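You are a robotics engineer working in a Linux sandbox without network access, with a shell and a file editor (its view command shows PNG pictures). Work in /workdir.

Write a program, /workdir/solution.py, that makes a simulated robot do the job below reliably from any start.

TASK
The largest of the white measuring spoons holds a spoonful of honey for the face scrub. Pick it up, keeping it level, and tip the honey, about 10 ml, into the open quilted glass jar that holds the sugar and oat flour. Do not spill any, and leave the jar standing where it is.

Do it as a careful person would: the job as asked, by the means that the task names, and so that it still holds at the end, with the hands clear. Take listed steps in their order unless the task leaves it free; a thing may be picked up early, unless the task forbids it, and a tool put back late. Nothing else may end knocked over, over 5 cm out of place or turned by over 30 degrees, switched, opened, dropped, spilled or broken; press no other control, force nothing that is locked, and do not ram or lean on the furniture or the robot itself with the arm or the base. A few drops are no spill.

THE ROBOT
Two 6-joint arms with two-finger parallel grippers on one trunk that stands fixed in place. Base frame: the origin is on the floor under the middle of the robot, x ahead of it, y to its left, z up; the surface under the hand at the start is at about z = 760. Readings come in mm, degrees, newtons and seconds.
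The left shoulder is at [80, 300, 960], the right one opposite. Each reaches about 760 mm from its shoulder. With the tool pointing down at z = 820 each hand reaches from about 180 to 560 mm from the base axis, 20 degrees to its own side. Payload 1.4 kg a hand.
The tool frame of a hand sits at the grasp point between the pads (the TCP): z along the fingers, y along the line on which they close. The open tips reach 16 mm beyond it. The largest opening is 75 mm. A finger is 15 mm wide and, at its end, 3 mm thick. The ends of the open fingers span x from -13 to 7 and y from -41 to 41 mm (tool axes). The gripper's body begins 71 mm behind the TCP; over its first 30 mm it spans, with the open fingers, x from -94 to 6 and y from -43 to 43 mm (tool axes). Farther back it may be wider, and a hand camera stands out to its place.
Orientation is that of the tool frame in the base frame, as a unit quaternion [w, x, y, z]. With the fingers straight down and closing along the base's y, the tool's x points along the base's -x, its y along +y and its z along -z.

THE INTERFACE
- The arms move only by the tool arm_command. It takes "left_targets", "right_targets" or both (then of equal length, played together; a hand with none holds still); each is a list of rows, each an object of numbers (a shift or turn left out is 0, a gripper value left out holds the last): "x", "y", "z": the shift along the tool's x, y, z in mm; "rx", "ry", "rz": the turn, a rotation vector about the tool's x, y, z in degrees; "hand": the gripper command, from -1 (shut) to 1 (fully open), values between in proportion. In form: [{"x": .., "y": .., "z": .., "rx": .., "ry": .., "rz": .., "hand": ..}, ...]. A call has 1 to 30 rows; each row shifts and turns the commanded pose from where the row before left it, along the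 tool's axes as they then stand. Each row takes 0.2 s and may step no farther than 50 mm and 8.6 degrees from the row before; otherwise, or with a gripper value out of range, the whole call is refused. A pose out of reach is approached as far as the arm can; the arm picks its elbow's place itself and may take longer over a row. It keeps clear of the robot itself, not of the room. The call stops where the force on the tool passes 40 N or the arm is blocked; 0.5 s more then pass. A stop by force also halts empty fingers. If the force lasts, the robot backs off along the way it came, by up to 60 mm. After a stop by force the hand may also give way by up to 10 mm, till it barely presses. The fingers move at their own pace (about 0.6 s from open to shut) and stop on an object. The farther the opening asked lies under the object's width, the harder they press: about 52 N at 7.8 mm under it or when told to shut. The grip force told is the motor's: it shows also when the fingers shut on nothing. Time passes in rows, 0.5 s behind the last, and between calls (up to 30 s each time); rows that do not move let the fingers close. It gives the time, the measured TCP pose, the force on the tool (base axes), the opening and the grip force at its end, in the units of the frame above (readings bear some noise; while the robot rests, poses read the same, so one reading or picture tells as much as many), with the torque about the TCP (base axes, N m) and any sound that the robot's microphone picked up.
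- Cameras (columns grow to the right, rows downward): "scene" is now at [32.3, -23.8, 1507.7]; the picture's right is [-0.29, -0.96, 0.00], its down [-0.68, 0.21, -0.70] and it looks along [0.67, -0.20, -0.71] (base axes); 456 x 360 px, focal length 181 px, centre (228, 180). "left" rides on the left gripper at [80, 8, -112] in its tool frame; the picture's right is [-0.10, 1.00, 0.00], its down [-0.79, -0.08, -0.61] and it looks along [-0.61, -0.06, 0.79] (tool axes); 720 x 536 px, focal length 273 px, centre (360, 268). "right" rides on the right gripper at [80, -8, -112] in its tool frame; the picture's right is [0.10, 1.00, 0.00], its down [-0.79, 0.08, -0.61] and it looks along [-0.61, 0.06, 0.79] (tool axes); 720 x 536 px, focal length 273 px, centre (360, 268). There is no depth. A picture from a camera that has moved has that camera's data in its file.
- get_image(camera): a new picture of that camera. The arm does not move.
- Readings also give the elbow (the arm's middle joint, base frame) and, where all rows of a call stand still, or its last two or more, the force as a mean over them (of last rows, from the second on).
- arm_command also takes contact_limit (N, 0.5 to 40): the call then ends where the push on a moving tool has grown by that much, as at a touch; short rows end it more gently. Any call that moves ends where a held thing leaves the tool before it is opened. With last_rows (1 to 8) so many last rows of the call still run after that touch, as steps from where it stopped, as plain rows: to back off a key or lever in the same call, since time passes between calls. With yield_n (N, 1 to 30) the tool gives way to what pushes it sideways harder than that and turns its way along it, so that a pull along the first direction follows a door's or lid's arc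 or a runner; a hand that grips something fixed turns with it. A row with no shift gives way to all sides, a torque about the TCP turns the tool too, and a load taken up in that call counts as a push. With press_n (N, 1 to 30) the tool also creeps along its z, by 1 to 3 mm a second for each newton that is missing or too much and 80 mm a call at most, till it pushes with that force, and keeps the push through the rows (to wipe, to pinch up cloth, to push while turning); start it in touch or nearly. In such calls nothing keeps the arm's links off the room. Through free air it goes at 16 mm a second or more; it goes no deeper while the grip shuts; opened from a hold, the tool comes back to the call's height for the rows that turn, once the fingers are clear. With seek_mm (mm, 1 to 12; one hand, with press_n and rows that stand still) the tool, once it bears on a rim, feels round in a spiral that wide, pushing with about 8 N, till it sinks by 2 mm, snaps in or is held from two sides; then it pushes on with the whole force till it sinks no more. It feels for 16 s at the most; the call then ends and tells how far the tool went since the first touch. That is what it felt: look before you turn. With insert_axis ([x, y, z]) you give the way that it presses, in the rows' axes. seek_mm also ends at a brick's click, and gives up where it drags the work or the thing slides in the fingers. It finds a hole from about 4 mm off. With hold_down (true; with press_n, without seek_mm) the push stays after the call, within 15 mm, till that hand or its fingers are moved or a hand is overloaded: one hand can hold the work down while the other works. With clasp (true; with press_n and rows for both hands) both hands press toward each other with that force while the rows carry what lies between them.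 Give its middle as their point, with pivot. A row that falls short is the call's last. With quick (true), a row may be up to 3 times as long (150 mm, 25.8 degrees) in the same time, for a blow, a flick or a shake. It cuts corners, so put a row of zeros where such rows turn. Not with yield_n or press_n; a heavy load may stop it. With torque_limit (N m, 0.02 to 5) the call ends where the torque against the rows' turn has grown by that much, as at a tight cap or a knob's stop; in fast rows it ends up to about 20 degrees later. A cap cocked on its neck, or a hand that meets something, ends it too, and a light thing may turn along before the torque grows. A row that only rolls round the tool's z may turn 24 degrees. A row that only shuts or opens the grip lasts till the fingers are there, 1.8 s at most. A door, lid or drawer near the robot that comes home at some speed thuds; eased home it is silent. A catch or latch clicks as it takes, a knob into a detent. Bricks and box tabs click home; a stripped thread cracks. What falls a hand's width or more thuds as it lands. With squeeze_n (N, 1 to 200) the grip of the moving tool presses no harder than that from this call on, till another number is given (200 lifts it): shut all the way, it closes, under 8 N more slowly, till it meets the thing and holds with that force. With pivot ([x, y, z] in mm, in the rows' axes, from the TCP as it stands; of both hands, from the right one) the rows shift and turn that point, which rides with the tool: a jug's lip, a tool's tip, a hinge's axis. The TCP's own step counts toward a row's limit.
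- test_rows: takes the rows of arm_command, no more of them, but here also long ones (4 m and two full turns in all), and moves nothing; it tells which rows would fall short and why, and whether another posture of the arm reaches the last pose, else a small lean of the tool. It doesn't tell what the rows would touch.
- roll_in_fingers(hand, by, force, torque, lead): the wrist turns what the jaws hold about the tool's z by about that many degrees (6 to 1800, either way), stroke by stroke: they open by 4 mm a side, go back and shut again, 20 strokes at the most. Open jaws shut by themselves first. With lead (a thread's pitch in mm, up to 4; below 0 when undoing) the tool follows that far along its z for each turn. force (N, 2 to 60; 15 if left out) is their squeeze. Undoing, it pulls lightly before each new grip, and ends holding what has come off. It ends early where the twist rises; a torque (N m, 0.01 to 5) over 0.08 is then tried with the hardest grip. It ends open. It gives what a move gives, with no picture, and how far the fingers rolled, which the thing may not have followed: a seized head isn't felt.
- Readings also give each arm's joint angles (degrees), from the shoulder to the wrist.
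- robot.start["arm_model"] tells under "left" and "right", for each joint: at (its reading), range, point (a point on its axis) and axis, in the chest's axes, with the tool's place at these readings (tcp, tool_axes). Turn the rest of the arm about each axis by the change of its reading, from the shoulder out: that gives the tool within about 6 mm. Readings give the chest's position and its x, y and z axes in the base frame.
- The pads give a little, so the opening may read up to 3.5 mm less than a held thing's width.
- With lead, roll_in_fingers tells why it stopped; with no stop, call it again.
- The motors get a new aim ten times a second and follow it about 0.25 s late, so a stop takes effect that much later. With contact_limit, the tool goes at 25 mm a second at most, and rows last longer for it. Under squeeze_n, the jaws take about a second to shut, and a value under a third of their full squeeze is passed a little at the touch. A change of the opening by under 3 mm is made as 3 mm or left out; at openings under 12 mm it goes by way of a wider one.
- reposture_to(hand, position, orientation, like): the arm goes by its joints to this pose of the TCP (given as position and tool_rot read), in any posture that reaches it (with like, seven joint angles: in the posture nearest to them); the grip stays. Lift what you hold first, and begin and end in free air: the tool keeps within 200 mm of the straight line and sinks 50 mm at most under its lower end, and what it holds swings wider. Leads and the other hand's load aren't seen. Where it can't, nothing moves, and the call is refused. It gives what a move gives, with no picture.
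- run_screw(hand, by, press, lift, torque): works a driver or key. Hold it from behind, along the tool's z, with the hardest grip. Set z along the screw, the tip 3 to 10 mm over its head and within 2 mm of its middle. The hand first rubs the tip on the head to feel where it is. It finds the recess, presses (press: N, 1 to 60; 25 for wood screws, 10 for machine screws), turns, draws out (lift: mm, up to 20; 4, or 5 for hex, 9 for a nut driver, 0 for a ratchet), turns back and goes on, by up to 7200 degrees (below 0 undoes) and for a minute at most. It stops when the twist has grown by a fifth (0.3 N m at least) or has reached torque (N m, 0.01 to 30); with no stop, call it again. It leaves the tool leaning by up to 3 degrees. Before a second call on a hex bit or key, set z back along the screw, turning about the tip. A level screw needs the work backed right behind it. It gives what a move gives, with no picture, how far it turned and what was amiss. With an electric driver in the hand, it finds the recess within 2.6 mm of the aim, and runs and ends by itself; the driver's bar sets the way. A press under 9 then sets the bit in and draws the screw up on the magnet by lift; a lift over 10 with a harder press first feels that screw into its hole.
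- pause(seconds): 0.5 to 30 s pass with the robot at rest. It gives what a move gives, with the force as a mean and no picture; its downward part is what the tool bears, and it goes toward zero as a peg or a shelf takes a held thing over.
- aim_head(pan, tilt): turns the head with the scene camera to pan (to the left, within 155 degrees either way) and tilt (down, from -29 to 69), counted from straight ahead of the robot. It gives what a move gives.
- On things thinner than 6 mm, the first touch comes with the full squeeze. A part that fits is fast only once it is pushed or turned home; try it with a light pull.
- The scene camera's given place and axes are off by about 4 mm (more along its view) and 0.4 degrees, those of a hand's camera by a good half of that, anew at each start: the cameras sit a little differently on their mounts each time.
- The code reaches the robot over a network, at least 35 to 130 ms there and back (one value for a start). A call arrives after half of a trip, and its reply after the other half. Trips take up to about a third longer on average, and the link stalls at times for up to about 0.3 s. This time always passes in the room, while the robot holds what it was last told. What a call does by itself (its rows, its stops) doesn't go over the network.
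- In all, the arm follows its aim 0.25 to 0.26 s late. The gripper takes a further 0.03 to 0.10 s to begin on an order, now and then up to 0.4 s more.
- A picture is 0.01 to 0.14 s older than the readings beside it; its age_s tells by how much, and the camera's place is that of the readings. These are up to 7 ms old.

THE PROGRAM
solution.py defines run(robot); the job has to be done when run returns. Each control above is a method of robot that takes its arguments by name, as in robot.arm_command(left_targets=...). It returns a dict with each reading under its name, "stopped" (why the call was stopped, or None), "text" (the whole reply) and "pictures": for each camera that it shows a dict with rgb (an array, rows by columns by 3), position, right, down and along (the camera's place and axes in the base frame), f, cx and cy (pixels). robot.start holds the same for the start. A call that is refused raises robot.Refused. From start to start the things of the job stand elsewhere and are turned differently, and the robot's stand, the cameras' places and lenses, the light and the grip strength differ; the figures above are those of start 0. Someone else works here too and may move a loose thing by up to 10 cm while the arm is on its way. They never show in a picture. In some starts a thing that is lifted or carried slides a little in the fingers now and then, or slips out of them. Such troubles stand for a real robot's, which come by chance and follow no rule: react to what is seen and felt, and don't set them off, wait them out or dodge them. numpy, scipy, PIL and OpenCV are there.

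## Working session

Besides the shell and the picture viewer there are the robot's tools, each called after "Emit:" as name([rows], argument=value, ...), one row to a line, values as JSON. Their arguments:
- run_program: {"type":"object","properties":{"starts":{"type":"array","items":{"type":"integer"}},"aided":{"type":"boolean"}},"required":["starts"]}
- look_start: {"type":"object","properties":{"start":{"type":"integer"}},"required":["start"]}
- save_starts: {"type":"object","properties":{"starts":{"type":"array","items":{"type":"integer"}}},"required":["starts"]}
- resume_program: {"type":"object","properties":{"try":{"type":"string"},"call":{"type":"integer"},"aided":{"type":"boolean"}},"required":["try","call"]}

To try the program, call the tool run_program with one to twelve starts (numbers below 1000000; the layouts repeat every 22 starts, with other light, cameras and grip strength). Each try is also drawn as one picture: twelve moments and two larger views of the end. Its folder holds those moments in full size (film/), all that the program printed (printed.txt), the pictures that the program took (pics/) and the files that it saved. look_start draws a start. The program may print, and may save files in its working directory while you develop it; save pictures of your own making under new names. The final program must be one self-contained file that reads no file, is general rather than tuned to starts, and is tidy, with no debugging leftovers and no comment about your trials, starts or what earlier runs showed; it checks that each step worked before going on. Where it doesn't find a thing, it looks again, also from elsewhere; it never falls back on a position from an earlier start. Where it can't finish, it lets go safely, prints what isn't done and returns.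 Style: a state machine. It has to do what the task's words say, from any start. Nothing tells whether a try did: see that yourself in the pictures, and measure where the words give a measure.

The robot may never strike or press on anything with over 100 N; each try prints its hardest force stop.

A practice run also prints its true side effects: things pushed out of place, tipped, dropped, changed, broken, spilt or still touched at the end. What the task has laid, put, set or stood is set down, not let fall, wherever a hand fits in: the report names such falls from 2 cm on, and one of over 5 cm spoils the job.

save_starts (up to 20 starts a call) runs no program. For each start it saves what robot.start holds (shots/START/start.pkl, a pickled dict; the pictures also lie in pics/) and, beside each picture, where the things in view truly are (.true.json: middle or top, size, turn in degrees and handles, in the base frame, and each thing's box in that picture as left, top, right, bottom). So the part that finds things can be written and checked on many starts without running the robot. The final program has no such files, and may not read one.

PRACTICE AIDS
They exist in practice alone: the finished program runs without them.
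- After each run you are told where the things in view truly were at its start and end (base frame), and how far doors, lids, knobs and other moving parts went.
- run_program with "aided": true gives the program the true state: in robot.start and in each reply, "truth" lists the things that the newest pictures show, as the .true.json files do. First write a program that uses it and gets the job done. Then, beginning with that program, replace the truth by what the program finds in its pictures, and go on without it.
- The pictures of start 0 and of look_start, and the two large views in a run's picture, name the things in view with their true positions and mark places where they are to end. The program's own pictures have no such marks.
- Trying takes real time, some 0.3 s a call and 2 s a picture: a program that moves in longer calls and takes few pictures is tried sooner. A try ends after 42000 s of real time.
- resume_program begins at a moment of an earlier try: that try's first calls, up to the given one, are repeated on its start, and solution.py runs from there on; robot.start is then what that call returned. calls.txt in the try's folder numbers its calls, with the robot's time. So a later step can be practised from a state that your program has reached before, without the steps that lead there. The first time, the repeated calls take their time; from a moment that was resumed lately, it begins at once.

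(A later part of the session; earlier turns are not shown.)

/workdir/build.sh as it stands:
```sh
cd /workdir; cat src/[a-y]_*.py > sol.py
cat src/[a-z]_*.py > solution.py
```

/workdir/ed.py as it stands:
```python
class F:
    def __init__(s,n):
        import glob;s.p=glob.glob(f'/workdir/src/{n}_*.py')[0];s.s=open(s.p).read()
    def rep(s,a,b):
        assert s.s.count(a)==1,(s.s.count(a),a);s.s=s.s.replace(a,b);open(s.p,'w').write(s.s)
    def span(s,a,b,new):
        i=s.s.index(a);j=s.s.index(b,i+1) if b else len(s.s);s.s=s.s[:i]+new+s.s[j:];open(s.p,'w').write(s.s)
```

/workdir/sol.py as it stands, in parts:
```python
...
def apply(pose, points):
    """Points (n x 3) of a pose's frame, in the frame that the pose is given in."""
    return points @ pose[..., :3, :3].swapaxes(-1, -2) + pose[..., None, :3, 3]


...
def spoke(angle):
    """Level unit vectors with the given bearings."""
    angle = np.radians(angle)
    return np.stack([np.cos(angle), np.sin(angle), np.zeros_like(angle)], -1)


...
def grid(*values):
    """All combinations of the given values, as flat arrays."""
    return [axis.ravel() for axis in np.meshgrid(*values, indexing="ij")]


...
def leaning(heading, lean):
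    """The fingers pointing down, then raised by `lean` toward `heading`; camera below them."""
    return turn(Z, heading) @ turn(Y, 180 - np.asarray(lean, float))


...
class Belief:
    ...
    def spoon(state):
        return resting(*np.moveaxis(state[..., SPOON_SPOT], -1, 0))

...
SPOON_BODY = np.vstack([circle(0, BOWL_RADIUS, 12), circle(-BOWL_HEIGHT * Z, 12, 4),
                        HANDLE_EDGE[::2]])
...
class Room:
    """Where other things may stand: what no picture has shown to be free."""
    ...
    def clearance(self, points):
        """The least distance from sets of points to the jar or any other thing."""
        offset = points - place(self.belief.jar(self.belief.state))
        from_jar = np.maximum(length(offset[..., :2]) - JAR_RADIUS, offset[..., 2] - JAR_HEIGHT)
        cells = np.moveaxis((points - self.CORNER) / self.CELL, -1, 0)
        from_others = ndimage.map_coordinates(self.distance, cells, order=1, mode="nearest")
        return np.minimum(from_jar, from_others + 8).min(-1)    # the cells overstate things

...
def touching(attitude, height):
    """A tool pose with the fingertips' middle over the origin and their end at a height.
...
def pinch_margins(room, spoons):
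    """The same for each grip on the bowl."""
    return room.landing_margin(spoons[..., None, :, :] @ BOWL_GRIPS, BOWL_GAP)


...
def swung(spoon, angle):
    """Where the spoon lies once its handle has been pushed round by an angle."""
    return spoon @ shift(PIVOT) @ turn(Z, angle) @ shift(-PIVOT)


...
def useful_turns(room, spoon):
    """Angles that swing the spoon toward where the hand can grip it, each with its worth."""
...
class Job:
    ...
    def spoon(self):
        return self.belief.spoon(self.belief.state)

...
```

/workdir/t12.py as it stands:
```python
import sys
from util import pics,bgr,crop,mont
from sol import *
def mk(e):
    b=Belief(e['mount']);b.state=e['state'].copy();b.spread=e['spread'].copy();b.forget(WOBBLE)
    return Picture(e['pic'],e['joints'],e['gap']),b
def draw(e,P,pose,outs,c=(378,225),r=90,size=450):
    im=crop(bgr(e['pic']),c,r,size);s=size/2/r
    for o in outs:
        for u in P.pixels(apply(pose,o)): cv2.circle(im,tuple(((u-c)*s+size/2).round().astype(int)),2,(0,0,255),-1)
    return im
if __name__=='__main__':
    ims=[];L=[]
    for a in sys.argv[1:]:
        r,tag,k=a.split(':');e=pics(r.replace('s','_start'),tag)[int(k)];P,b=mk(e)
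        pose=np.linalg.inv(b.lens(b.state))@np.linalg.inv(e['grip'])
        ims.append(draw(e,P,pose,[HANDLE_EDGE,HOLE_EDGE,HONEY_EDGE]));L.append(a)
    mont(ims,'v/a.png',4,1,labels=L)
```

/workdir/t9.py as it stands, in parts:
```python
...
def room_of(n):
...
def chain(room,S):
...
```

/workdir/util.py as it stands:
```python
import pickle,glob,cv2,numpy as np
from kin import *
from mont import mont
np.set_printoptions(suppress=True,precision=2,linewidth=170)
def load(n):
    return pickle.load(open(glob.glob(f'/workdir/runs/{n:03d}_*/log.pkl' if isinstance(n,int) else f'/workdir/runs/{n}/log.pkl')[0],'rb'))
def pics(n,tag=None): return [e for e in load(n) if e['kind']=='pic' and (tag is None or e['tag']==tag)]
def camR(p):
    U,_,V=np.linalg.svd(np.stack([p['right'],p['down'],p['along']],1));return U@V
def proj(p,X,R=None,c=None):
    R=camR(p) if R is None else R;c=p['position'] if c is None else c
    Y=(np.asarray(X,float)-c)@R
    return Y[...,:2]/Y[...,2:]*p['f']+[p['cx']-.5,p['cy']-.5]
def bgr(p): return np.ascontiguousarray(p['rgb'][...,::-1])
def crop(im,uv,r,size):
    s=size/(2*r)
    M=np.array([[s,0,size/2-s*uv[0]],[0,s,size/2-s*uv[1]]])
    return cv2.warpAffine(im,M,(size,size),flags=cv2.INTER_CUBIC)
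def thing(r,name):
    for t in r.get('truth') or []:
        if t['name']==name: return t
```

Emit:
run_program(starts=[1104,1112,1102,1107,1108,1109,1110], aided=true)

```text
start 1104: the program ran to its end; ended at 289 s after 129 calls; force stops 0; side effects: none; picture: runs/014_start1104/film.png
truly, at the start (base frame, mm): large measuring spoon middle [690.0, -70.0, 769.0], turned 126.0 degrees; quilted glass jar middle [513.0, -85.0, 811.0], turned 168.0 degrees; vanilla cap middle [510.0, 345.0, 858.0], turned -78.0 degrees; vanilla extract bottle middle [510.0, 345.0, 811.0], turned -78.0 degrees; metal screw band middle [535.0, 249.0, 768.0], turned -60.0 degrees; small measuring spoon middle [541.0, -299.0, 765.0], turned -2.0 degrees; flat metal lid middle [535.0, 248.0, 761.0], turned -76.0 degrees; medium measuring spoon middle [559.0, -250.0, 766.0], turned 7.0 degrees; mixing spatula middle [520.0, -175.0, 762.0], turned -12.0 degrees; lid middle [550.0, 485.0, 834.0], turned -105.0 degrees; kitchen scale middle [525.0, -475.0, 769.0], turned -90.0 degrees; honey bottle middle [566.0, 141.0, 788.0], turned -66.0 degrees; tea tree oil bottle middle [550.0, 485.0, 800.0], turned -105.0 degrees; kitchen scale tare button middle [439.0, -530.0, 779.0], slid to -0.0 (shut 0.0, open 2.0); honey cap middle [643.0, 175.0, 788.0], turned -66.0 degrees; honey flip lid middle [655.0, 180.0, 789.0], turned to 0.0 degrees (shut 0.0, open 165.0)
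truly, at the end (base frame, mm): large measuring spoon middle [347.0, -30.0, 769.0], turned 52.0 degrees; quilted glass jar middle [513.0, -85.0, 811.0], turned 168.0 degrees; vanilla cap middle [510.0, 345.0, 858.0], turned -78.0 degrees; vanilla extract bottle middle [510.0, 345.0, 811.0], turned -78.0 degrees; metal screw band middle [535.0, 249.0, 768.0], turned -60.0 degrees; flat metal lid middle [535.0, 248.0, 761.0], turned -76.0 degrees; lavender oil bottle middle [585.0, 415.0, 800.0], turned -80.0 degrees; lid middle [550.0, 485.0, 834.0], turned -105.0 degrees; honey bottle middle [566.0, 141.0, 788.0], turned -66.0 degrees; tea tree oil bottle middle [550.0, 485.0, 800.0], turned -105.0 degrees; mixing spatula middle [520.0, -175.0, 762.0], turned -12.0 degrees; gift jar lid middle [505.0, 600.0, 811.0], turned -90.0 degrees; small gift jar middle [505.0, 600.0, 788.0], turned -90.0 degrees; brown sugar tub lid middle [735.0, 435.0, 832.0], turned -76.0 degrees; brown sugar tub middle [735.0, 435.0, 798.0], turned -76.0 degrees; white sugar tub lid middle [705.0, 575.0, 832.0], turned -96.0 degrees
truly, parts that move: kitchen scale tare button slides from 0 (shut) to 2 (open) mm: -0 at the start, -0 to -0 on the way, -0 at the end; honey flip lid turns from 0 (shut) to 165 (open) degrees: 0 at the start, 0 to 0 on the way, 0 at the end
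SLIP? lift 177.9 [ 9.6  0.9 -0.1 -0.1] [ -3.3 -17.5 -53.1  -0.1]
TEXT lift 177.9 ['stopped in row 8 (right hand): the held thing left the tool; the commanded pose is now the measured one']
A move was cut short: stopped in row 8 (right hand): the held thing left the tool; the commanded pose is now the measured one
Done: the honey is in the jar.
search survey choose turn_handle relocate choose fetch relocate choose pick lift recover relocate choose pick lift sight_jar aim tip put_down inspect

start 1112: the program ran to its end; ended at 32 s after 12 calls; force stops 0; side effects: none; picture: runs/014_start1112/film.png
truly, at the start (base frame, mm): large measuring spoon middle [643.0, -74.0, 769.0], turned 154.0 degrees; quilted glass jar middle [523.0, 8.0, 811.0], turned -9.0 degrees; vanilla cap middle [510.0, 345.0, 858.0], turned -78.0 degrees; vanilla extract bottle middle [510.0, 345.0, 811.0], turned -78.0 degrees; metal screw band middle [535.0, 249.0, 768.0], turned -60.0 degrees; small measuring spoon middle [541.0, -299.0, 765.0], turned -2.0 degrees; flat metal lid middle [535.0, 248.0, 761.0], turned -76.0 degrees; medium measuring spoon middle [559.0, -250.0, 766.0], turned 7.0 degrees; mixing spatula middle [520.0, -175.0, 762.0], turned -12.0 degrees; kitchen scale middle [525.0, -475.0, 769.0], turned -90.0 degrees; honey bottle middle [566.0, 141.0, 788.0], turned -66.0 degrees; lid middle [550.0, 485.0, 834.0], turned -105.0 degrees; kitchen scale tare button middle [439.0, -530.0, 779.0], slid to -0.0 (shut 0.0, open 2.0); tea tree oil bottle middle [550.0, 485.0, 800.0], turned -105.0 degrees; honey cap middle [643.0, 175.0, 788.0], turned -66.0 degrees; honey flip lid middle [655.0, 180.0, 789.0], turned to 0.0 degrees (shut 0.0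, open 165.0)
truly, at the end (base frame, mm): large measuring spoon middle [643.0, -74.0, 769.0], turned 154.0 degrees; quilted glass jar middle [523.0, 8.0, 811.0], turned -9.0 degrees; vanilla cap middle [510.0, 345.0, 858.0], turned -78.0 degrees; vanilla extract bottle middle [510.0, 345.0, 811.0], turned -78.0 degrees; metal screw band middle [535.0, 249.0, 768.0], turned -60.0 degrees; flat metal lid middle [535.0, 248.0, 761.0], turned -76.0 degrees; lid middle [585.0, 415.0, 834.0], turned -80.0 degrees; lavender oil bottle middle [585.0, 415.0, 800.0], turned -80.0 degrees; mixing spatula middle [520.0, -175.0, 762.0], turned -12.0 degrees; honey bottle middle [566.0, 141.0, 788.0], turned -66.0 degrees; lid middle [550.0, 485.0, 834.0], turned -105.0 degrees; tea tree oil bottle middle [550.0, 485.0, 800.0], turned -105.0 degrees; medium measuring spoon middle [559.0, -250.0, 766.0], turned 7.0 degrees; honey cap middle [643.0, 175.0, 788.0], turned -66.0 degrees; honey flip lid middle [655.0, 180.0, 789.0], turned to 0.0 degrees (shut 0.0, open 165.0); small measuring spoon middle [541.0, -299.0, 765.0], turned -2.0 degrees
truly, parts that move: kitchen scale tare button slides from 0 (shut) to 2 (open) mm: -0 at the start, -0 to -0 on the way, -0 at the end; honey flip lid turns from 0 (shut) to 165 (open) degrees: 0 at the start, 0 to 0 on the way, 0 at the end
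Not done: tipping the honey into the jar; the hand cannot get at the spoon
search survey choose withdraw

start 1102: the program ran to its end; ended at 147 s after 63 calls; force stops 0; side effects: none; picture: runs/014_start1102/film.png
truly, at the start (base frame, mm): large measuring spoon middle [537.0, -147.0, 769.0], turned 3.0 degrees; quilted glass jar middle [561.0, -49.0, 811.0], turned -90.0 degrees; vanilla cap middle [510.0, 245.0, 858.0], turned -78.0 degrees; vanilla extract bottle middle [510.0, 245.0, 811.0], turned -78.0 degrees; mixing spatula middle [520.0, -275.0, 762.0], turned -12.0 degrees; lid middle [585.0, 315.0, 834.0], turned -80.0 degrees; tea tree oil bottle middle [550.0, 385.0, 800.0], turned -105.0 degrees; lavender oil bottle middle [585.0, 315.0, 800.0], turned -80.0 degrees; medium measuring spoon middle [559.0, -350.0, 766.0], turned 7.0 degrees; small measuring spoon middle [541.0, -399.0, 765.0], turned -2.0 degrees; metal screw band middle [535.0, 149.0, 768.0], turned -60.0 degrees; gift jar lid middle [505.0, 500.0, 811.0], turned -90.0 degrees; flat metal lid middle [535.0, 148.0, 761.0], turned -76.0 degrees; small gift jar middle [505.0, 500.0, 788.0], turned -90.0 degrees; honey bottle middle [566.0, 41.0, 788.0], turned -66.0 degrees; kitchen scale middle [525.0, -575.0, 769.0], turned -90.0 degrees
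truly, at the end (base frame, mm): large measuring spoon middle [539.0, -146.0, 769.0], turned 2.0 degrees; quilted glass jar middle [561.0, -49.0, 811.0], turned -90.0 degrees; vanilla cap middle [510.0, 245.0, 858.0], turned -78.0 degrees; vanilla extract bottle middle [510.0, 245.0, 811.0], turned -78.0 degrees; lid middle [585.0, 315.0, 834.0], turned -80.0 degrees; tea tree oil bottle middle [550.0, 385.0, 800.0], turned -105.0 degrees; lavender oil bottle middle [585.0, 315.0, 800.0], turned -80.0 degrees; metal screw band middle [535.0, 149.0, 768.0], turned -60.0 degrees; gift jar lid middle [505.0, 500.0, 811.0], turned -90.0 degrees; flat metal lid middle [535.0, 148.0, 761.0], turned -76.0 degrees; small gift jar middle [505.0, 500.0, 788.0], turned -90.0 degrees; mixing spatula middle [520.0, -275.0, 762.0], turned -12.0 degrees; honey bottle middle [566.0, 41.0, 788.0], turned -66.0 degrees; medium measuring spoon middle [559.0, -350.0, 766.0], turned 7.0 degrees; small measuring spoon middle [541.0, -399.0, 765.0], turned -2.0 degrees; honey cap middle [643.0, 75.0, 788.0], turned -66.0 degrees
truly, parts that move: honey flip lid turns from 0 (shut) to 165 (open) degrees: 0 at the start, 0 to 0 on the way, 0 at the end
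SLIP? tip 84.4 [ -3.2   6.3 -10.6   5. ] [-1.5  0.1 -8.9  5.1]
SLIP? tip 89.1 [-1.5  0.1 -8.9  5.1] [-0.8  1.2 -3.7  6. ]
SLIP? tip 93.7 [-0.8  1.2 -3.7  6. ] [-1.5 -1.1  3.8  5.4]
SLIP? put_down 111.8 [-0.   2.8  2.   5. ] [-2.5  5.2 -3.6  4.7]
SLIP? put_down 130.3 [-3.   4.8 -3.3  5.5] [-3.2  6.  -3.2 -0.5]
Done: the honey is in the jar.
search survey choose pick lift sight_jar aim tip put_down inspect

start 1107: the program ran to its end; ended at 143 s after 58 calls; force stops 0; side effects: none; picture: runs/014_start1107/film.png
truly, at the start (base frame, mm): large measuring spoon middle [531.0, -122.0, 769.0], turned -39.0 degrees; quilted glass jar middle [561.0, 1.0, 811.0], turned -90.0 degrees; vanilla cap middle [510.0, 295.0, 858.0], turned -78.0 degrees; vanilla extract bottle middle [510.0, 295.0, 811.0], turned -78.0 degrees; mixing spatula middle [520.0, -225.0, 762.0], turned -12.0 degrees; small measuring spoon middle [541.0, -349.0, 765.0], turned -2.0 degrees; medium measuring spoon middle [559.0, -300.0, 766.0], turned 7.0 degrees; metal screw band middle [535.0, 199.0, 768.0], turned -60.0 degrees; flat metal lid middle [535.0, 198.0, 761.0], turned -76.0 degrees; lavender oil bottle middle [585.0, 365.0, 800.0], turned -80.0 degrees; honey bottle middle [566.0, 91.0, 788.0], turned -66.0 degrees; gift jar lid middle [505.0, 550.0, 811.0], turned -90.0 degrees; kitchen scale middle [525.0, -525.0, 769.0], turned -90.0 degrees; small gift jar middle [505.0, 550.0, 788.0], turned -90.0 degrees; kitchen scale tare button middle [439.0, -580.0, 779.0], slid to -0.0 (shut 0.0, open 2.0); honey cap middle [643.0, 125.0, 788.0], turned -66.0 degrees
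truly, at the end (base frame, mm): large measuring spoon middle [530.0, -120.0, 769.0], turned -40.0 degrees; quilted glass jar middle [561.0, 1.0, 811.0], turned -90.0 degrees; vanilla cap middle [510.0, 295.0, 858.0], turned -78.0 degrees; vanilla extract bottle middle [510.0, 295.0, 811.0], turned -78.0 degrees; lid middle [585.0, 365.0, 834.0], turned -80.0 degrees; metal screw band middle [535.0, 199.0, 768.0], turned -60.0 degrees; flat metal lid middle [535.0, 198.0, 761.0], turned -76.0 degrees; lavender oil bottle middle [585.0, 365.0, 800.0], turned -80.0 degrees; tea tree oil bottle middle [550.0, 435.0, 800.0], turned -105.0 degrees; mixing spatula middle [520.0, -225.0, 762.0], turned -12.0 degrees; honey bottle middle [566.0, 91.0, 788.0], turned -66.0 degrees; gift jar lid middle [505.0, 550.0, 811.0], turned -90.0 degrees; medium measuring spoon middle [559.0, -300.0, 766.0], turned 7.0 degrees; small gift jar middle [505.0, 550.0, 788.0], turned -90.0 degrees; small measuring spoon middle [541.0, -349.0, 765.0], turned -2.0 degrees; honey cap middle [643.0, 125.0, 788.0], turned -66.0 degrees
truly, parts that move: kitchen scale tare button slides from 0 (shut) to 2 (open) mm: -0 at the start, -0 to -0 on the way, -0 at the end; honey flip lid turns from 0 (shut) to 165 (open) degrees: 0 at the start, 0 to 0 on the way, 0 at the end
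Done: the honey is in the jar.
search survey choose pick lift sight_jar aim tip put_down inspect

start 1108: the program ran to its end; ended at 233 s after 96 calls; force stops 0; side effects: none; picture: runs/014_start1108/film.png
truly, at the start (base frame, mm): large measuring spoon middle [653.0, -70.0, 769.0], turned -148.0 degrees; quilted glass jar middle [611.0, 51.0, 811.0], turned -90.0 degrees; vanilla extract bottle middle [560.0, 345.0, 811.0], turned -78.0 degrees; metal screw band middle [585.0, 249.0, 768.0], turned -60.0 degrees; small measuring spoon middle [591.0, -299.0, 765.0], turned -2.0 degrees; flat metal lid middle [585.0, 248.0, 761.0], turned -76.0 degrees; mixing spatula middle [570.0, -175.0, 762.0], turned -12.0 degrees; medium measuring spoon middle [609.0, -250.0, 766.0], turned 7.0 degrees; kitchen scale tare button middle [489.0, -530.0, 779.0], slid to -0.0 (shut 0.0, open 2.0); kitchen scale middle [575.0, -475.0, 769.0], turned -90.0 degrees; lid middle [600.0, 485.0, 834.0], turned -105.0 degrees; honey bottle middle [616.0, 141.0, 788.0], turned -66.0 degrees; tea tree oil bottle middle [600.0, 485.0, 800.0], turned -105.0 degrees; honey cap middle [693.0, 175.0, 788.0], turned -66.0 degrees; honey flip lid middle [705.0, 180.0, 789.0], turned to 0.0 degrees (shut 0.0, open 165.0); gift jar lid middle [555.0, 600.0, 811.0], turned -90.0 degrees
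truly, at the end (base frame, mm): large measuring spoon middle [396.0, -182.0, 769.0], turned 107.0 degrees; quilted glass jar middle [611.0, 51.0, 811.0], turned -90.0 degrees; vanilla cap middle [560.0, 345.0, 858.0], turned -78.0 degrees; vanilla extract bottle middle [560.0, 345.0, 811.0], turned -78.0 degrees; metal screw band middle [585.0, 249.0, 768.0], turned -60.0 degrees; flat metal lid middle [585.0, 248.0, 761.0], turned -76.0 degrees; lid middle [635.0, 415.0, 834.0], turned -80.0 degrees; lid middle [600.0, 485.0, 834.0], turned -105.0 degrees; lavender oil bottle middle [635.0, 415.0, 800.0], turned -80.0 degrees; honey bottle middle [616.0, 141.0, 788.0], turned -66.0 degrees; tea tree oil bottle middle [600.0, 485.0, 800.0], turned -105.0 degrees; mixing spatula middle [570.0, -175.0, 762.0], turned -12.0 degrees; medium measuring spoon middle [609.0, -250.0, 766.0], turned 7.0 degrees; honey cap middle [693.0, 175.0, 788.0], turned -66.0 degrees; honey flip lid middle [705.0, 180.0, 789.0], turned to 0.0 degrees (shut 0.0, open 165.0); gift jar lid middle [555.0, 600.0, 811.0], turned -90.0 degrees
truly, parts that move: kitchen scale tare button slides from 0 (shut) to 2 (open) mm: -0 at the start, -0 to -0 on the way, -0 at the end; honey flip lid turns from 0 (shut) to 165 (open) degrees: 0 at the start, 0 to 0 on the way, 0 at the end
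SLIP? put_down 207.5 [  5.9 -11.5  -1.7   0.9] [ 1.7 -5.7  1.1  0.7]
Done: the honey is in the jar.
search survey choose fetch relocate choose pick lift sight_jar aim tip put_down inspect

start 1109: the program ran to its end; ended at 187 s after 80 calls; force stops 0; side effects: none; picture: runs/014_start1109/film.png
truly, at the start (base frame, mm): large measuring spoon middle [498.0, -93.0, 769.0], turned -6.0 degrees; quilted glass jar middle [665.0, -70.0, 811.0], turned -1.0 degrees; vanilla cap middle [560.0, 295.0, 858.0], turned -78.0 degrees; vanilla extract bottle middle [560.0, 295.0, 811.0], turned -78.0 degrees; mixing spatula middle [570.0, -225.0, 762.0], turned -12.0 degrees; small measuring spoon middle [591.0, -349.0, 765.0], turned -2.0 degrees; metal screw band middle [585.0, 199.0, 768.0], turned -60.0 degrees; medium measuring spoon middle [609.0, -300.0, 766.0], turned 7.0 degrees; flat metal lid middle [585.0, 198.0, 761.0], turned -76.0 degrees; lid middle [635.0, 365.0, 834.0], turned -80.0 degrees; lavender oil bottle middle [635.0, 365.0, 800.0], turned -80.0 degrees; gift jar lid middle [555.0, 550.0, 811.0], turned -90.0 degrees; kitchen scale middle [575.0, -525.0, 769.0], turned -90.0 degrees; kitchen scale tare button middle [489.0, -580.0, 779.0], slid to -0.0 (shut 0.0, open 2.0); honey bottle middle [616.0, 91.0, 788.0], turned -66.0 degrees; small gift jar middle [555.0, 550.0, 788.0], turned -90.0 degrees
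truly, at the end (base frame, mm): large measuring spoon middle [467.0, -93.0, 769.0], turned -4.0 degrees; quilted glass jar middle [665.0, -70.0, 811.0], turned -1.0 degrees; vanilla cap middle [560.0, 295.0, 858.0], turned -78.0 degrees; vanilla extract bottle middle [560.0, 295.0, 811.0], turned -78.0 degrees; metal screw band middle [585.0, 199.0, 768.0], turned -60.0 degrees; flat metal lid middle [585.0, 198.0, 761.0], turned -76.0 degrees; lid middle [635.0, 365.0, 834.0], turned -80.0 degrees; honey bottle middle [616.0, 91.0, 788.0], turned -66.0 degrees; lavender oil bottle middle [635.0, 365.0, 800.0], turned -80.0 degrees; mixing spatula middle [570.0, -225.0, 762.0], turned -12.0 degrees; gift jar lid middle [555.0, 550.0, 811.0], turned -90.0 degrees; small gift jar middle [555.0, 550.0, 788.0], turned -90.0 degrees; honey cap middle [693.0, 125.0, 788.0], turned -66.0 degrees; brown sugar tub lid middle [785.0, 385.0, 832.0], turned -76.0 degrees; eucalyptus oil bottle middle [515.0, 675.0, 800.0], turned -70.0 degrees; brown sugar tub middle [785.0, 385.0, 798.0], turned -76.0 degrees
truly, parts that move: kitchen scale tare button slides from 0 (shut) to 2 (open) mm: -0 at the start, -0 to -0 on the way, -0 at the end; honey flip lid turns from 0 (shut) to 165 (open) degrees: 0 at the start, 0 to 0 on the way, 0 at the end
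SLIP? lift 59.8 [-1.1  3.4 -1.3  0.5] [-30.    3.7 -68.4  -0.1]
TEXT lift 59.8 ['stopped in row 10 (right hand): the held thing left the tool; the commanded pose is now the measured one']
A move was cut short: stopped in row 10 (right hand): the held thing left the tool; the commanded pose is now the measured one
Done: the honey is in the jar.
search survey choose pick lift recover relocate choose pick lift sight_jar aim tip put_down inspect

start 1110: the program ran to its end; ended at 225 s after 94 calls; force stops 0; side effects: none; picture: runs/014_start1110/film.png
truly, at the start (base frame, mm): large measuring spoon middle [670.0, -202.0, 769.0], turned -144.0 degrees; quilted glass jar middle [511.0, -49.0, 811.0], turned -90.0 degrees; vanilla cap middle [460.0, 245.0, 858.0], turned -78.0 degrees; vanilla extract bottle middle [460.0, 245.0, 811.0], turned -78.0 degrees; mixing spatula middle [470.0, -275.0, 762.0], turned -12.0 degrees; lid middle [535.0, 315.0, 834.0], turned -80.0 degrees; tea tree oil bottle middle [500.0, 385.0, 800.0], turned -105.0 degrees; lavender oil bottle middle [535.0, 315.0, 800.0], turned -80.0 degrees; medium measuring spoon middle [509.0, -350.0, 766.0], turned 7.0 degrees; small measuring spoon middle [491.0, -399.0, 765.0], turned -2.0 degrees; metal screw band middle [485.0, 149.0, 768.0], turned -60.0 degrees; flat metal lid middle [485.0, 148.0, 761.0], turned -76.0 degrees; gift jar lid middle [455.0, 500.0, 811.0], turned -90.0 degrees; small gift jar middle [455.0, 500.0, 788.0], turned -90.0 degrees; brown sugar tub lid middle [685.0, 335.0, 832.0], turned -76.0 degrees; honey bottle middle [516.0, 41.0, 788.0], turned -66.0 degrees
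truly, at the end (base frame, mm): large measuring spoon middle [403.0, -154.0, 769.0], turned 110.0 degrees; quilted glass jar middle [511.0, -49.0, 811.0], turned -90.0 degrees; vanilla cap middle [460.0, 245.0, 858.0], turned -78.0 degrees; vanilla extract bottle middle [460.0, 245.0, 811.0], turned -78.0 degrees; lid middle [535.0, 315.0, 834.0], turned -80.0 degrees; tea tree oil bottle middle [500.0, 385.0, 800.0], turned -105.0 degrees; lavender oil bottle middle [535.0, 315.0, 800.0], turned -80.0 degrees; metal screw band middle [485.0, 149.0, 768.0], turned -60.0 degrees; flat metal lid middle [485.0, 148.0, 761.0], turned -76.0 degrees; gift jar lid middle [455.0, 500.0, 811.0], turned -90.0 degrees; small gift jar middle [455.0, 500.0, 788.0], turned -90.0 degrees; mixing spatula middle [470.0, -275.0, 762.0], turned -12.0 degrees; honey bottle middle [516.0, 41.0, 788.0], turned -66.0 degrees; brown sugar tub lid middle [685.0, 335.0, 832.0], turned -76.0 degrees; medium measuring spoon middle [509.0, -350.0, 766.0], turned 7.0 degrees; brown sugar tub middle [685.0, 335.0, 798.0], turned -76.0 degrees
truly, parts that move: honey flip lid turns from 0 (shut) to 165 (open) degrees: 0 at the start, 0 to 0 on the way, 0 at the end
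SLIP? fetch 62.0 [ 7.5  4.9 -3.6  0.1] [10.1 -3.6 -3.3 -0.4]
Done: the honey is in the jar.
search survey choose fetch relocate choose pick lift sight_jar aim tip put_down inspect
```

```bash
cd /workdir && cat runs/014_start1112/trace.txt; sed -n '/== pick/,$p' runs/014_start1102/trace.txt; cat t9.py; ls runs | tail -20
```

```text
== search 0
pic 0 5.7 tcp [ 447.6 -136.1 1027.4] gap 75.2 bel [-44.3   0.  768.9] 0 0 true ([643.0, -74.0, 769.0], 154.0, 0) (1.8) S0.69 (0.1) J0.73 (0.9)
== survey 5.7
pic 1 12.7 tcp [510.  -35.5 985.4] gap 75.2 bel [646.  -72.  768.9] 154 0 true ([643.0, -74.0, 769.0], 154.0, 0) (0.4) S0.77 (1.7) J0.71 (1.8)
pic 2 24.4 tcp [ 527.2 -151.8 1019.7] gap 75.2 bel [646.6 -78.4 768.9] 153 0 true ([643.0, -74.0, 769.0], 154.0, 0) (0.3) S0.93 (1.3) J0.54 (0.2)
pic 3 29.9 tcp [505.9 -59.4 976.4] gap 75.2 bel [644.5 -77.5 768.9] 154 0 true ([643.0, -74.0, 769.0], 154.0, 0) (0.2) S0.80 (1.6) J0.72 (1.4)
== choose 29.9 None None
== withdraw 29.9
== pick 39.0
pic 4 45.1 tcp [ 533.1 -157.1  907.6] gap 45.9 bel [ 538.2 -156.   768.9] 1 0 true ([537.0, -147.0, 769.0], 3.0, 0) T0.76 (3.5) J0.53 (2.3)
pic 5 47.8 tcp [ 531.  -154.   850.1] gap 45.9 bel [ 536.4 -155.2  768.9] 2 0 true ([537.0, -147.0, 769.0], 3.0, 0) T0.89 (2.3) J0.25
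pic 6 50.7 tcp [ 531.4 -155.9  807.4] gap 45.9 bel [ 536.9 -154.2  768.9] 2 0 true ([537.0, -147.0, 769.0], 3.0, 0) T0.90 (1.9) J0.11
pic 7 58.3 tcp [ 530.9 -154.3  776.8] gap 45.9 bel [ 537.4 -154.   768.9] 2 0 true ([537.0, -147.0, 769.0], 3.0, 0) T0.77 (3.2) J0.00
== lift 62.3
pic 8 65.3 tcp [ 531.4 -154.5  790.6] gap 18.9 bel [ 535.9 -154.4  781.2] 2 1 true ([533.0, -149.0, 771.0], 2.0, 0) G0.27[-2.7 -0.4 -2.3  0.1  3.7  0.2]
pic 9 70.3 tcp [ 531.7 -152.5  906.3] gap 18.9 bel [ 536.1 -152.3  896.9] 2 0 true ([533.0, -147.0, 887.0], 2.0, 3) G0.19[-0.3 -0.4  0.4 -0.3  1.4 -0.3]
== sight_jar 70.3
pic 10 73.1 tcp [ 540.8 -150.3  962.8] gap 18.9 bel [ 545.3 -149.5  953.4] 11 0 true ([542.0, -142.0, 943.0], 11.0, 2) G0.21[ 2.4 -0.4 -0.2 -0.4  2.  -0.4] J0.60 (2.5)
== aim 73.1 (array([30. , 75.9,  0.2]), 112)
pic 11 79.8 tcp [ 555.1 -116.7  901.9] gap 18.9 bel [ 556.2 -112.3  892.6] 76 0 true ([553.0, -106.0, 882.0], 76.0, 5) G0.18[ 1.3 -0.4  0.1 -0.3  3.  -0.3] T0.96
== tip 79.8
SLIP? 84.4 [-1.5  0.1 -8.9  5.1]
pic 12 84.4 tcp [ 558.1 -114.2  923. ] gap 18.9 bel [ 560.5 -114.1  912.9] 78 27 true ([559.0, -114.0, 904.0], 77.0, 32) G0.33[-3.7 -0.6 -3.2  0.5  1.3  0.6]
SLIP? 89.1 [-0.8  1.2 -3.7  6. ]
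pic 13 89.1 tcp [554.3 -93.4 935.9] gap 18.9 bel [ 559.8 -101.2  924.7] 72 55 true ([559.0, -100.0, 921.0], 65.0, 61) G0.32[-0.4 -0.2 -0.6  0.1 -0.9  0.2]
SLIP? 93.7 [-1.5 -1.1  3.8  5.4]
pic 14 93.7 tcp [542.9 -71.2 942.5] gap 18.5 bel [551.5 -81.9 937.2] 44 84 true ([550.0, -83.0, 941.0], 30.0, 89) G0.42[-4.6  0.1  1.2 -0.2 -1.5 -0.1]
pic 15 98.2 tcp [526.  -46.5 933.2] gap 18.5 bel [534.9 -58.7 939.3] 5 112 true ([535.0, -56.0, 941.0], -1.0, 116) G0.40[-0. -0. -0.  0. -0.  0.]
== put_down 105.3
SLIP? 111.8 [-2.5  5.2 -3.6  4.7]
SLIP? 130.3 [-3.2  6.  -3.2 -0.5]
== inspect 141.8
pic 16 147.4 tcp [ 525.8 -165.3  982.5] gap 74.7 bel [ 537.3 -153.1  768.9] 2 0 true ([539.0, -146.0, 769.0], 2.0, 0) (0.9) S0.32 J0.72 (1.2)
import sys,time
from t12 import *
def room_of(n):
    E=pics(n);k=[i for i,e in enumerate(E) if e['tag'] not in('search','survey','relocate')];k=k[0] if k else len(E)
    b=mk(E[min(k,len(E)-1)])[1];V=[]
    for e in E[:k]:
        P=mk(e)[0];tc=np.linalg.inv(b.lens(b.state));fg=FINGER_HULL+37.5*Y
        for part in (fg,fg*[1,-1,1],PALM_HULL): P.open[P.cover(apply(tc,part))]=0
        Ci=np.linalg.inv(b.camera(P,b.state));v=np.where(P.things(),P.open,-P.open)
        v[P.cover(apply(Ci@b.spoon(b.state),SPOON_BODY))]=-1;v[P.cover(apply(Ci@b.jar(b.state),JAR_BODY))]=0
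        V.append((P,v))
    return Room(V,b),b
def chain(room,S):
    out=[]
    for _ in range(6):
        if plan_pick(room,S) is not None: return out+['pick %.0f'%pick_margins(room,S).max()]
        p=plan_fetch(room,S)
        if p: S=p[1];out.append('fetch(g%.0f h%d ->%.0f,%.0f,%.0f)'%(bearing(p[0][:3,2]),p[2],*place(S)[:2],bearing(S[:3,0])));continue
        p=plan_turn(room,S)
        if p: S=swung(S,p[2]);out.append('turn(l%d %d)'%p[1:]);continue
        return out+['FAIL']
    return out+['LOOP']
if __name__=='__main__':
    ims=[]
    for n in sys.argv[1:]:
        room,b=room_of(n.replace('s','_start'));t=time.time()
        H=(room.distance==0).sum(-1);ims.append(cv2.applyColorMap((np.clip(H*14+(H>0)*25,0,255)).astype(np.uint8)[::-1,::-1],cv2.COLORMAP_TURBO))
        print(n,*chain(room,b.spoon(b.state)),'%.1fs'%(time.time()-t))
    mont(ims,'v/a.png',4,2,labels=sys.argv[1:])
011_start20
011_start4
012_start11
012_start12
012_start6
013_start1101
013_start1104
013_start1105
013_start1106
013_start1111
013_start1112
013_start1116
013_start1120
014_start1102
014_start1104
014_start1107
014_start1108
014_start1109
014_start1110
014_start1112
```

```bash
cd /workdir && python t9.py 014s1112 013s1112 012s12; cat t12.py t11.py t14.py
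```

```text
014s1112 FAIL 0.2s
013s1112 turn(l72 -45) fetch(g-30 h25 ->380,-55,34) pick 24 1.4s
012s12 turn(l72 -45) fetch(g-30 h25 ->380,-55,34) pick 24 1.4s
import sys
from util import pics,bgr,crop,mont
from sol import *
def mk(e):
    b=Belief(e['mount']);b.state=e['state'].copy();b.spread=e['spread'].copy();b.forget(WOBBLE)
    return Picture(e['pic'],e['joints'],e['gap']),b
def draw(e,P,pose,outs,c=(378,225),r=90,size=450):
    im=crop(bgr(e['pic']),c,r,size);s=size/2/r
    for o in outs:
        for u in P.pixels(apply(pose,o)): cv2.circle(im,tuple(((u-c)*s+size/2).round().astype(int)),2,(0,0,255),-1)
    return im
if __name__=='__main__':
    ims=[];L=[]
    for a in sys.argv[1:]:
        r,tag,k=a.split(':');e=pics(r.replace('s','_start'),tag)[int(k)];P,b=mk(e)
        pose=np.linalg.inv(b.lens(b.state))@np.linalg.inv(e['grip'])
        ims.append(draw(e,P,pose,[HANDLE_EDGE,HOLE_EDGE,HONEY_EDGE]));L.append(a)
    mont(ims,'v/a.png',4,1,labels=L)
from util import *
import sys
r=sys.argv[1]; tags=sys.argv[2].split(',')
P=[(i,e) for i,e in enumerate(pics(r)) if e['tag'] in tags]
mont([bgr(e['pic']) for i,e in P],'v/a.png',int(sys.argv[3]) if len(sys.argv)>3 else 4,float(sys.argv[4]) if len(sys.argv)>4 else 0.62,labels=[f"{i} {e['tag']}" for i,e in P])
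from t12 import *
import glob,time
np.set_printoptions(suppress=True,precision=1,linewidth=170)
for d in sorted(sum([glob.glob(f'runs/{a}*') for a in sys.argv[1:]],[])):
    out=[];g=None;fs=[]
    for e in pics(d[5:]):
        P,b=mk(e)
        if e['tag']=='survey': fs.append(find_grip(P,b.lens(b.state),HANDLE_GRIPS[0])[1])
        if e['grip'] is None or e['tag']=='fetch': continue
        g,s=find_grip(P,b.lens(b.state),e['grip'] if g is None else g)
        out.append([*step_between(np.linalg.inv(e['grip'])@shift(-42*X),np.linalg.inv(g)@shift(-42*X))[[0,2,4,5]],s*10])
    if out:
        o=np.array(out);m=np.median(o,0);print(d[5:],m,'pitch',o[:,2],'min %.1f'%o[:,4].min(),'false %.1f'%(10*max(fs)),'dx dev %.1f'%abs(o[:,0]-m[0]).max())
```

View /workdir/v/a.png

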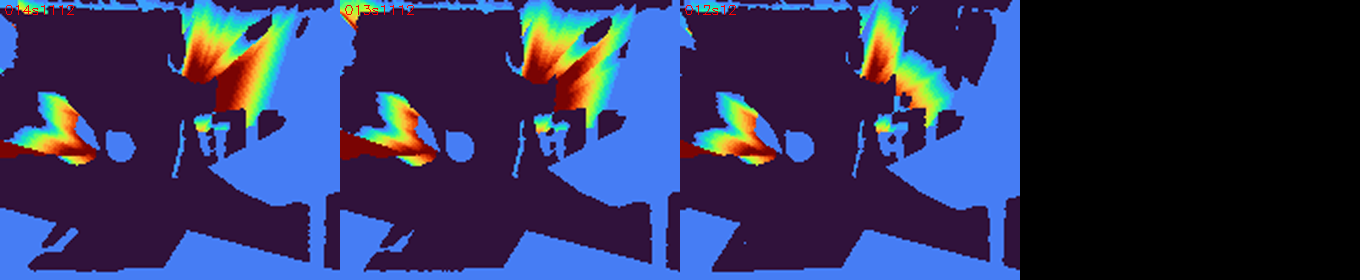

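```bash
cd /workdir && cat > t19.py <<'EOF'
from t9 import *
np.set_printoptions(suppress=True,precision=0,linewidth=200)
for n in sys.argv[1:]:
    room,b=room_of(n.replace('s','_start'));S=b.spoon(b.state);print(n,b.state[:6],b.state[18:])
    for angles in np.outer([1,-1],np.arange(0,100,5)):
        sp=swung(S,angles);print(' clr',room.clearance(apply(sp,SPOON_BODY)));print(' pinch',pinch_margins(room,sp).max(-1))
    print(list(useful_turns(room,S)))
EOF
python t19.py 014s1112 013s1112; python t11.py 014_start1112 search,survey 2 1
```

```text
014s1112 [ 0. -0.  0.  0.  1. -0.] [605. -58. 154. 524.   6.]
 clr [46. 45. 44. 43. 42. 41. 40. 39. 37. 36. 34. 32. 30. 28. 25. 23. 21. 18. 15. 13.]
 pinch [-12.  -9. -13. -14. -11. -11. -15. -13. -12. -14. -12.  -9.  -6.  -3.   1.  -6.  -9.  -5. -11. -13.]
 clr [46. 47. 47. 47. 47. 47. 47. 42. 31. 19. 11.  8. 10. 11.  8.  8.  8.  8.  8. 12.]
 pinch [-12. -12. -12.  -9. -11. -12.  -6.  -3.   1.  -0.   4.  13.  18.  19.  16.  17.  14.  17.  13.  16.]
[]
013s1112 [ 0.  0. -0.  0.  1. -1.] [604. -57. 154. 523.   7.]
 clr [47. 47. 46. 45. 43. 42. 41. 39. 38. 37. 34. 32. 30. 27. 25. 23. 21. 18. 15. 12.]
 pinch [-12.  -9. -13. -14. -11. -11. -15. -13. -13. -14. -12.  -9.  -6.  -3.   0.  -6.  -9.  -6. -12. -13.]
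 clr [47. 48. 48. 48. 48. 48. 48. 43. 32. 20. 11.  8.  9. 11.  8.  8.  8.  8.  8. 12.]
 pinch [-12. -12. -12.  -9. -12. -12.  -7.  -3.   1.   1.   2.  12.  18.  18.  16.  17.  14.  17.  13.  16.]
[(np.int64(-45), np.float64(-9.951775166222568)), (np.int64(-45), np.float64(-17.451775166222568)), (np.int64(-30), np.float64(-24.951775166222568))]
```

View /workdir/v/a.png

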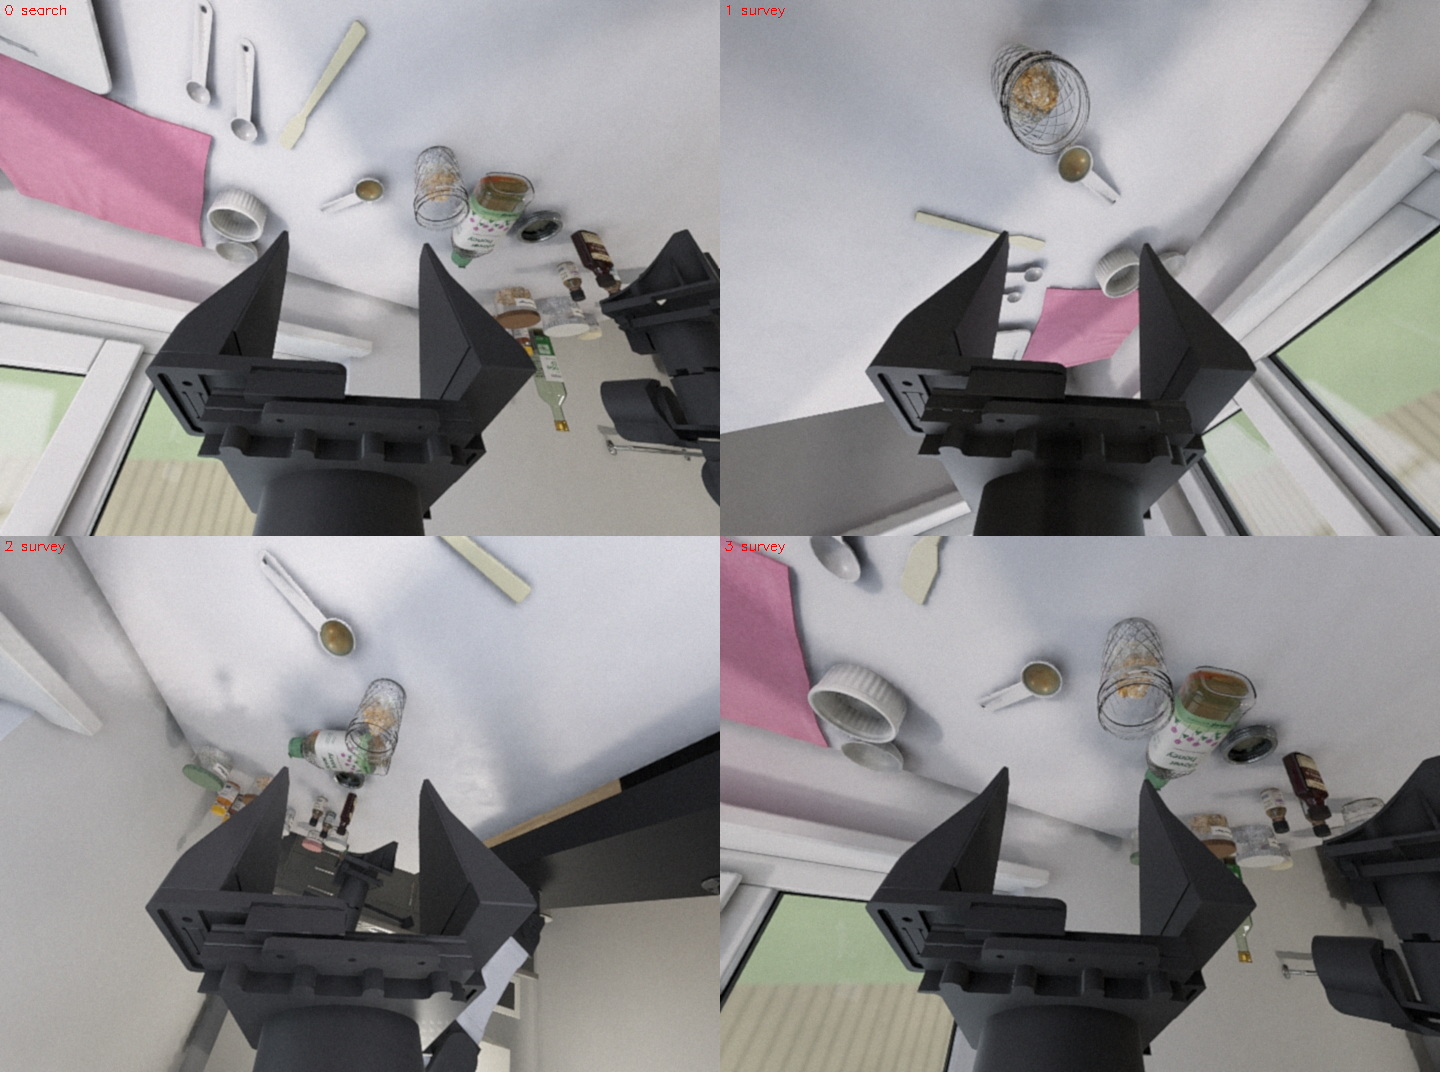

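```bash
cd /workdir && python - <<'EOF'
from ed import F
f=F('e')
f.span('BOWL_GRIPS =','def viewpoint','''BOWL_SKEWS = [0, 15, -15, 30, -30, 38, -38, 45, -45]     # from square across the handle
BOWL_GRIPS = touching(leaning(*grid(np.add.outer(BOWL_SKEWS, [0, 180]), [20, 35, 42, 47])), 4)


''')
EOF
sh build.sh; sed -i "s/out.append('fetch(g%.0f h%d ->%.0f,%.0f,%.0f)'%(bearing(p\[0\]\[:3,2\]),p\[2\]/out.append('fetch(m%.0f g%.0f h%d ->%.0f,%.0f,%.0f)'%(m,bearing(p[0][:3,2]),p[2]/; s/if p: S=p\[1\]/if p: m=room.landing_margin(S@p[0],BOWL_GAP);S=p[1]/" t9.py; ls runs | tr '\n' ' '; python t9.py $(ls runs | grep -E '^01[0-4]' | sed 's/_start/s/')
```

```text
003_start0 004_start0 005_start22 006_start44 007_start1 007_start13 007_start2 007_start21 007_start4 007_start9 008_start0 008_start1 008_start10 008_start11 008_start2 008_start3 008_start4 008_start5 008_start6 008_start7 008_start8 008_start9 009_start0 009_start3 010_start12 010_start13 010_start14 010_start15 010_start16 010_start17 010_start18 010_start19 010_start20 010_start21 011_start12 011_start20 011_start4 012_start11 012_start12 012_start6 013_start1101 013_start1104 013_start1105 013_start1106 013_start1111 013_start1112 013_start1116 013_start1120 014_start1102 014_start1104 014_start1107 014_start1108 014_start1109 014_start1110 014_start1112 010s12 turn(l72 -45) fetch(m8 g-38 h25 ->355,-80,19) pick 18 3.1s
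010s13 fetch(m7 g-165 h10 ->430,-55,111) pick 12 3.1s
010s14 pick 24 0.0s
010s15 pick 6 0.0s
010s16 fetch(m4 g165 h25 ->380,-280,-73) pick 17 1.0s
010s17 pick 18 0.0s
010s18 pick 18 0.0s
010s19 pick 18 0.0s
010s20 fetch(m12 g150 h25 ->330,-255,-62) pick 19 1.2s
010s21 pick 18 0.0s
011s12 turn(l72 -45) fetch(m8 g-38 h25 ->355,-80,19) pick 18 3.0s
011s20 fetch(m13 g150 h25 ->330,-255,-62) pick 18 1.3s
011s4 turn(l85 -30) fetch(m1 g-30 h130 ->380,45,50) pick 35 2.4s
012s11 fetch(m1 g45 h10 ->380,-155,52) pick 17 0.5s
012s12 turn(l72 -45) fetch(m2 g-30 h25 ->380,-55,34) pick 24 3.1s
012s6 turn(l85 -60) pick 8 1.1s
013s1101 fetch(m4 g180 h10 ->430,-130,106) pick 12 2.0s
013s1104 turn(l85 -30) fetch(m3 g-30 h130 ->380,45,51) pick 35 1.9s
013s1105 fetch(m4 g-38 h25 ->355,-355,39) pick 18 1.0s
013s1106 turn(l85 -60) pick 8 1.2s
013s1111 turn(l85 -15) fetch(m9 g142 h25 ->305,-280,-57) pick 16 2.9s
013s1112 turn(l72 -45) fetch(m1 g-30 h25 ->380,-55,34) pick 24 3.1s
013s1116 fetch(m3 g165 h25 ->380,-280,-73) pick 17 1.0s
013s1120 fetch(m14 g150 h25 ->305,-280,-62) pick 19 1.4s
014s1102 pick 18 0.0s
014s1104 turn(l85 -30) fetch(m3 g-30 h130 ->380,45,50) pick 35 1.9s
014s1107 pick 21 0.0s
014s1108 fetch(m17 g-165 h25 ->380,-130,108) pick 16 3.1s
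014s1109 pick 35 0.0s
014s1110 fetch(m0 g180 h10 ->380,-105,110) pick 17 2.2s
014s1112 turn(l72 -45) fetch(m8 g-38 h25 ->355,-80,19) pick 18 2.9s
```

```bash
cd /workdir && python - <<'EOF'
from ed import F
f=F('e')
f.rep("total = merit[chosen] + 4 * np.minimum(margins, 8) - height / 2 - index","total = merit[chosen] + 6 * np.minimum(margins, 8) - height / 2 - index / 3")
EOF
sh build.sh
cat > t20.py <<'EOF'
import os;os.environ['OMP_NUM_THREADS']='1';os.environ['OPENBLAS_NUM_THREADS']='1'
from t9 import *
from multiprocessing import Pool
from collections import Counter
big=sys.argv[1]=='big';N=int(sys.argv[2])
def job(n):
    room,b=room_of(n.replace('s','_start'));s0=b.state.copy();rng=np.random.default_rng(1);C=Counter();C0=Room.CORNER;fails=[]
    k=0
    while k<N:
        g=rng.normal(0,[7,9]);s=s0.copy();s[18:20]+=g+rng.normal(0,1.5,2);s[20]+=rng.normal(0,1.5);s[21:]+=g+rng.normal(0,1.5,2)
        room.CORNER=C0+[*g,0]
        if big: s[18:20]+=rng.uniform(30,100)*spoke(rng.uniform(0,360))[:2];s[20]+=rng.uniform(-30,30)
        b.state=s
        if big and room.clearance(apply(b.spoon(s),SPOON_BODY))<20: continue
        k+=1;c=chain(room,b.spoon(s));C[''.join(x[0] for x in c)]+=1
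        if c[-1] in('FAIL','LOOP'): fails.append(tuple(s[18:21].round().astype(int).tolist()))
    return n,dict(C),s0[21:].round(),fails
with Pool(2) as p:
    for r in p.imap(job,sys.argv[3:]): print(*r,flush=True)
EOF
timeout 570 python t20.py small 12 014s1112 012s12 014s1104 011s4 013s1101 013s1105 013s1106 013s1111 012s11 013s1116 013s1120 014s1108 014s1110 010s13 010s15 009s3
```

```text
014s1112 {'tfp': 12} [524.   6.] []
012s12 {'tfp': 12} [523.   9.] []
014s1104 {'tfp': 11, 'fp': 1} [506. -82.] []
011s4 {'tfp': 11, 'fp': 1} [508. -81.] []
013s1101 {'fp': 12} [567. -56.] []
013s1105 {'fp': 12} [ 444. -130.] []
013s1106 {'tp': 12} [516.  52.] []
013s1111 {'tfp': 6, 'fp': 3, 'tp': 3} [550. -46.] []
012s11 {'fp': 8, 'tp': 4} [554. -43.] []
013s1116 {'fp': 12} [558. -35.] []
013s1120 {'fp': 12} [443. -19.] []
014s1108 {'fp': 12} [606.  61.] []
014s1110 {'fp': 12} [501. -50.] []
010s13 {'fp': 12} [555.  10.] []
010s15 {'p': 12} [496. -36.] []
009s3 {'fp': 12} [508.   8.] []
```

```bash
cd /workdir && timeout 575 python t20.py big 12 014s1112 014s1104 013s1101 013s1105 013s1106 013s1111 013s1116 013s1120 014s1108 014s1110 010s13 010s15 009s3 014s1102 014s1107 014s1109 010s17 010s18
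```

```text
014s1112 {'fp': 9, 'tp': 1, 'tfp': 1, 'F': 1} [524.   6.] [(654, -3, 172)]
014s1104 {'tp': 1, 'F': 5, 'fp': 3, 'ttp': 1, 'tfp': 1, 'ttfp': 1} [506. -82.] [(674, 29, 110), (687, 10, 150), (591, 4, 102), (707, 24, 143), (651, 22, 115)]
013s1101 {'fp': 10, 'tp': 2} [567. -56.] []
013s1105 {'fp': 8, 'tfp': 1, 'p': 2, 'tp': 1} [ 444. -130.] []
013s1106 {'F': 5, 'fp': 5, 'tp': 2} [516.  52.] [(637, 83, 121), (649, 63, 160), (670, 77, 154), (690, -37, 134), (614, 76, 126)]
013s1111 {'fp': 11, 'tfp': 1} [550. -46.] []
013s1116 {'fp': 6, 'F': 6} [558. -35.] [(721, -81, -138), (742, -67, -145), (642, -63, -149), (740, -129, -177), (643, -80, -149), (722, -115, -160)]
013s1120 {'fp': 12} [443. -19.] []
014s1108 {'fp': 12} [606.  61.] []
014s1110 {'fp': 12} [501. -50.] []
010s13 {'fp': 12} [555.  10.] []
010s15 {'p': 9, 'tp': 1, 'F': 2} [496. -36.] [(778, -82, 47), (776, -145, 15)]
009s3 {'fp': 11, 'tfp': 1} [508.   8.] []
014s1102 {'p': 9, 'fp': 3} [566. -58.] []
014s1107 {'p': 10, 'fp': 2} [557.   3.] []
014s1109 {'p': 12} [667. -78.] []
010s17 {'fp': 6, 'p': 6} [448. -37.] []
010s18 {'fp': 5, 'p': 7} [425. -45.] []
```

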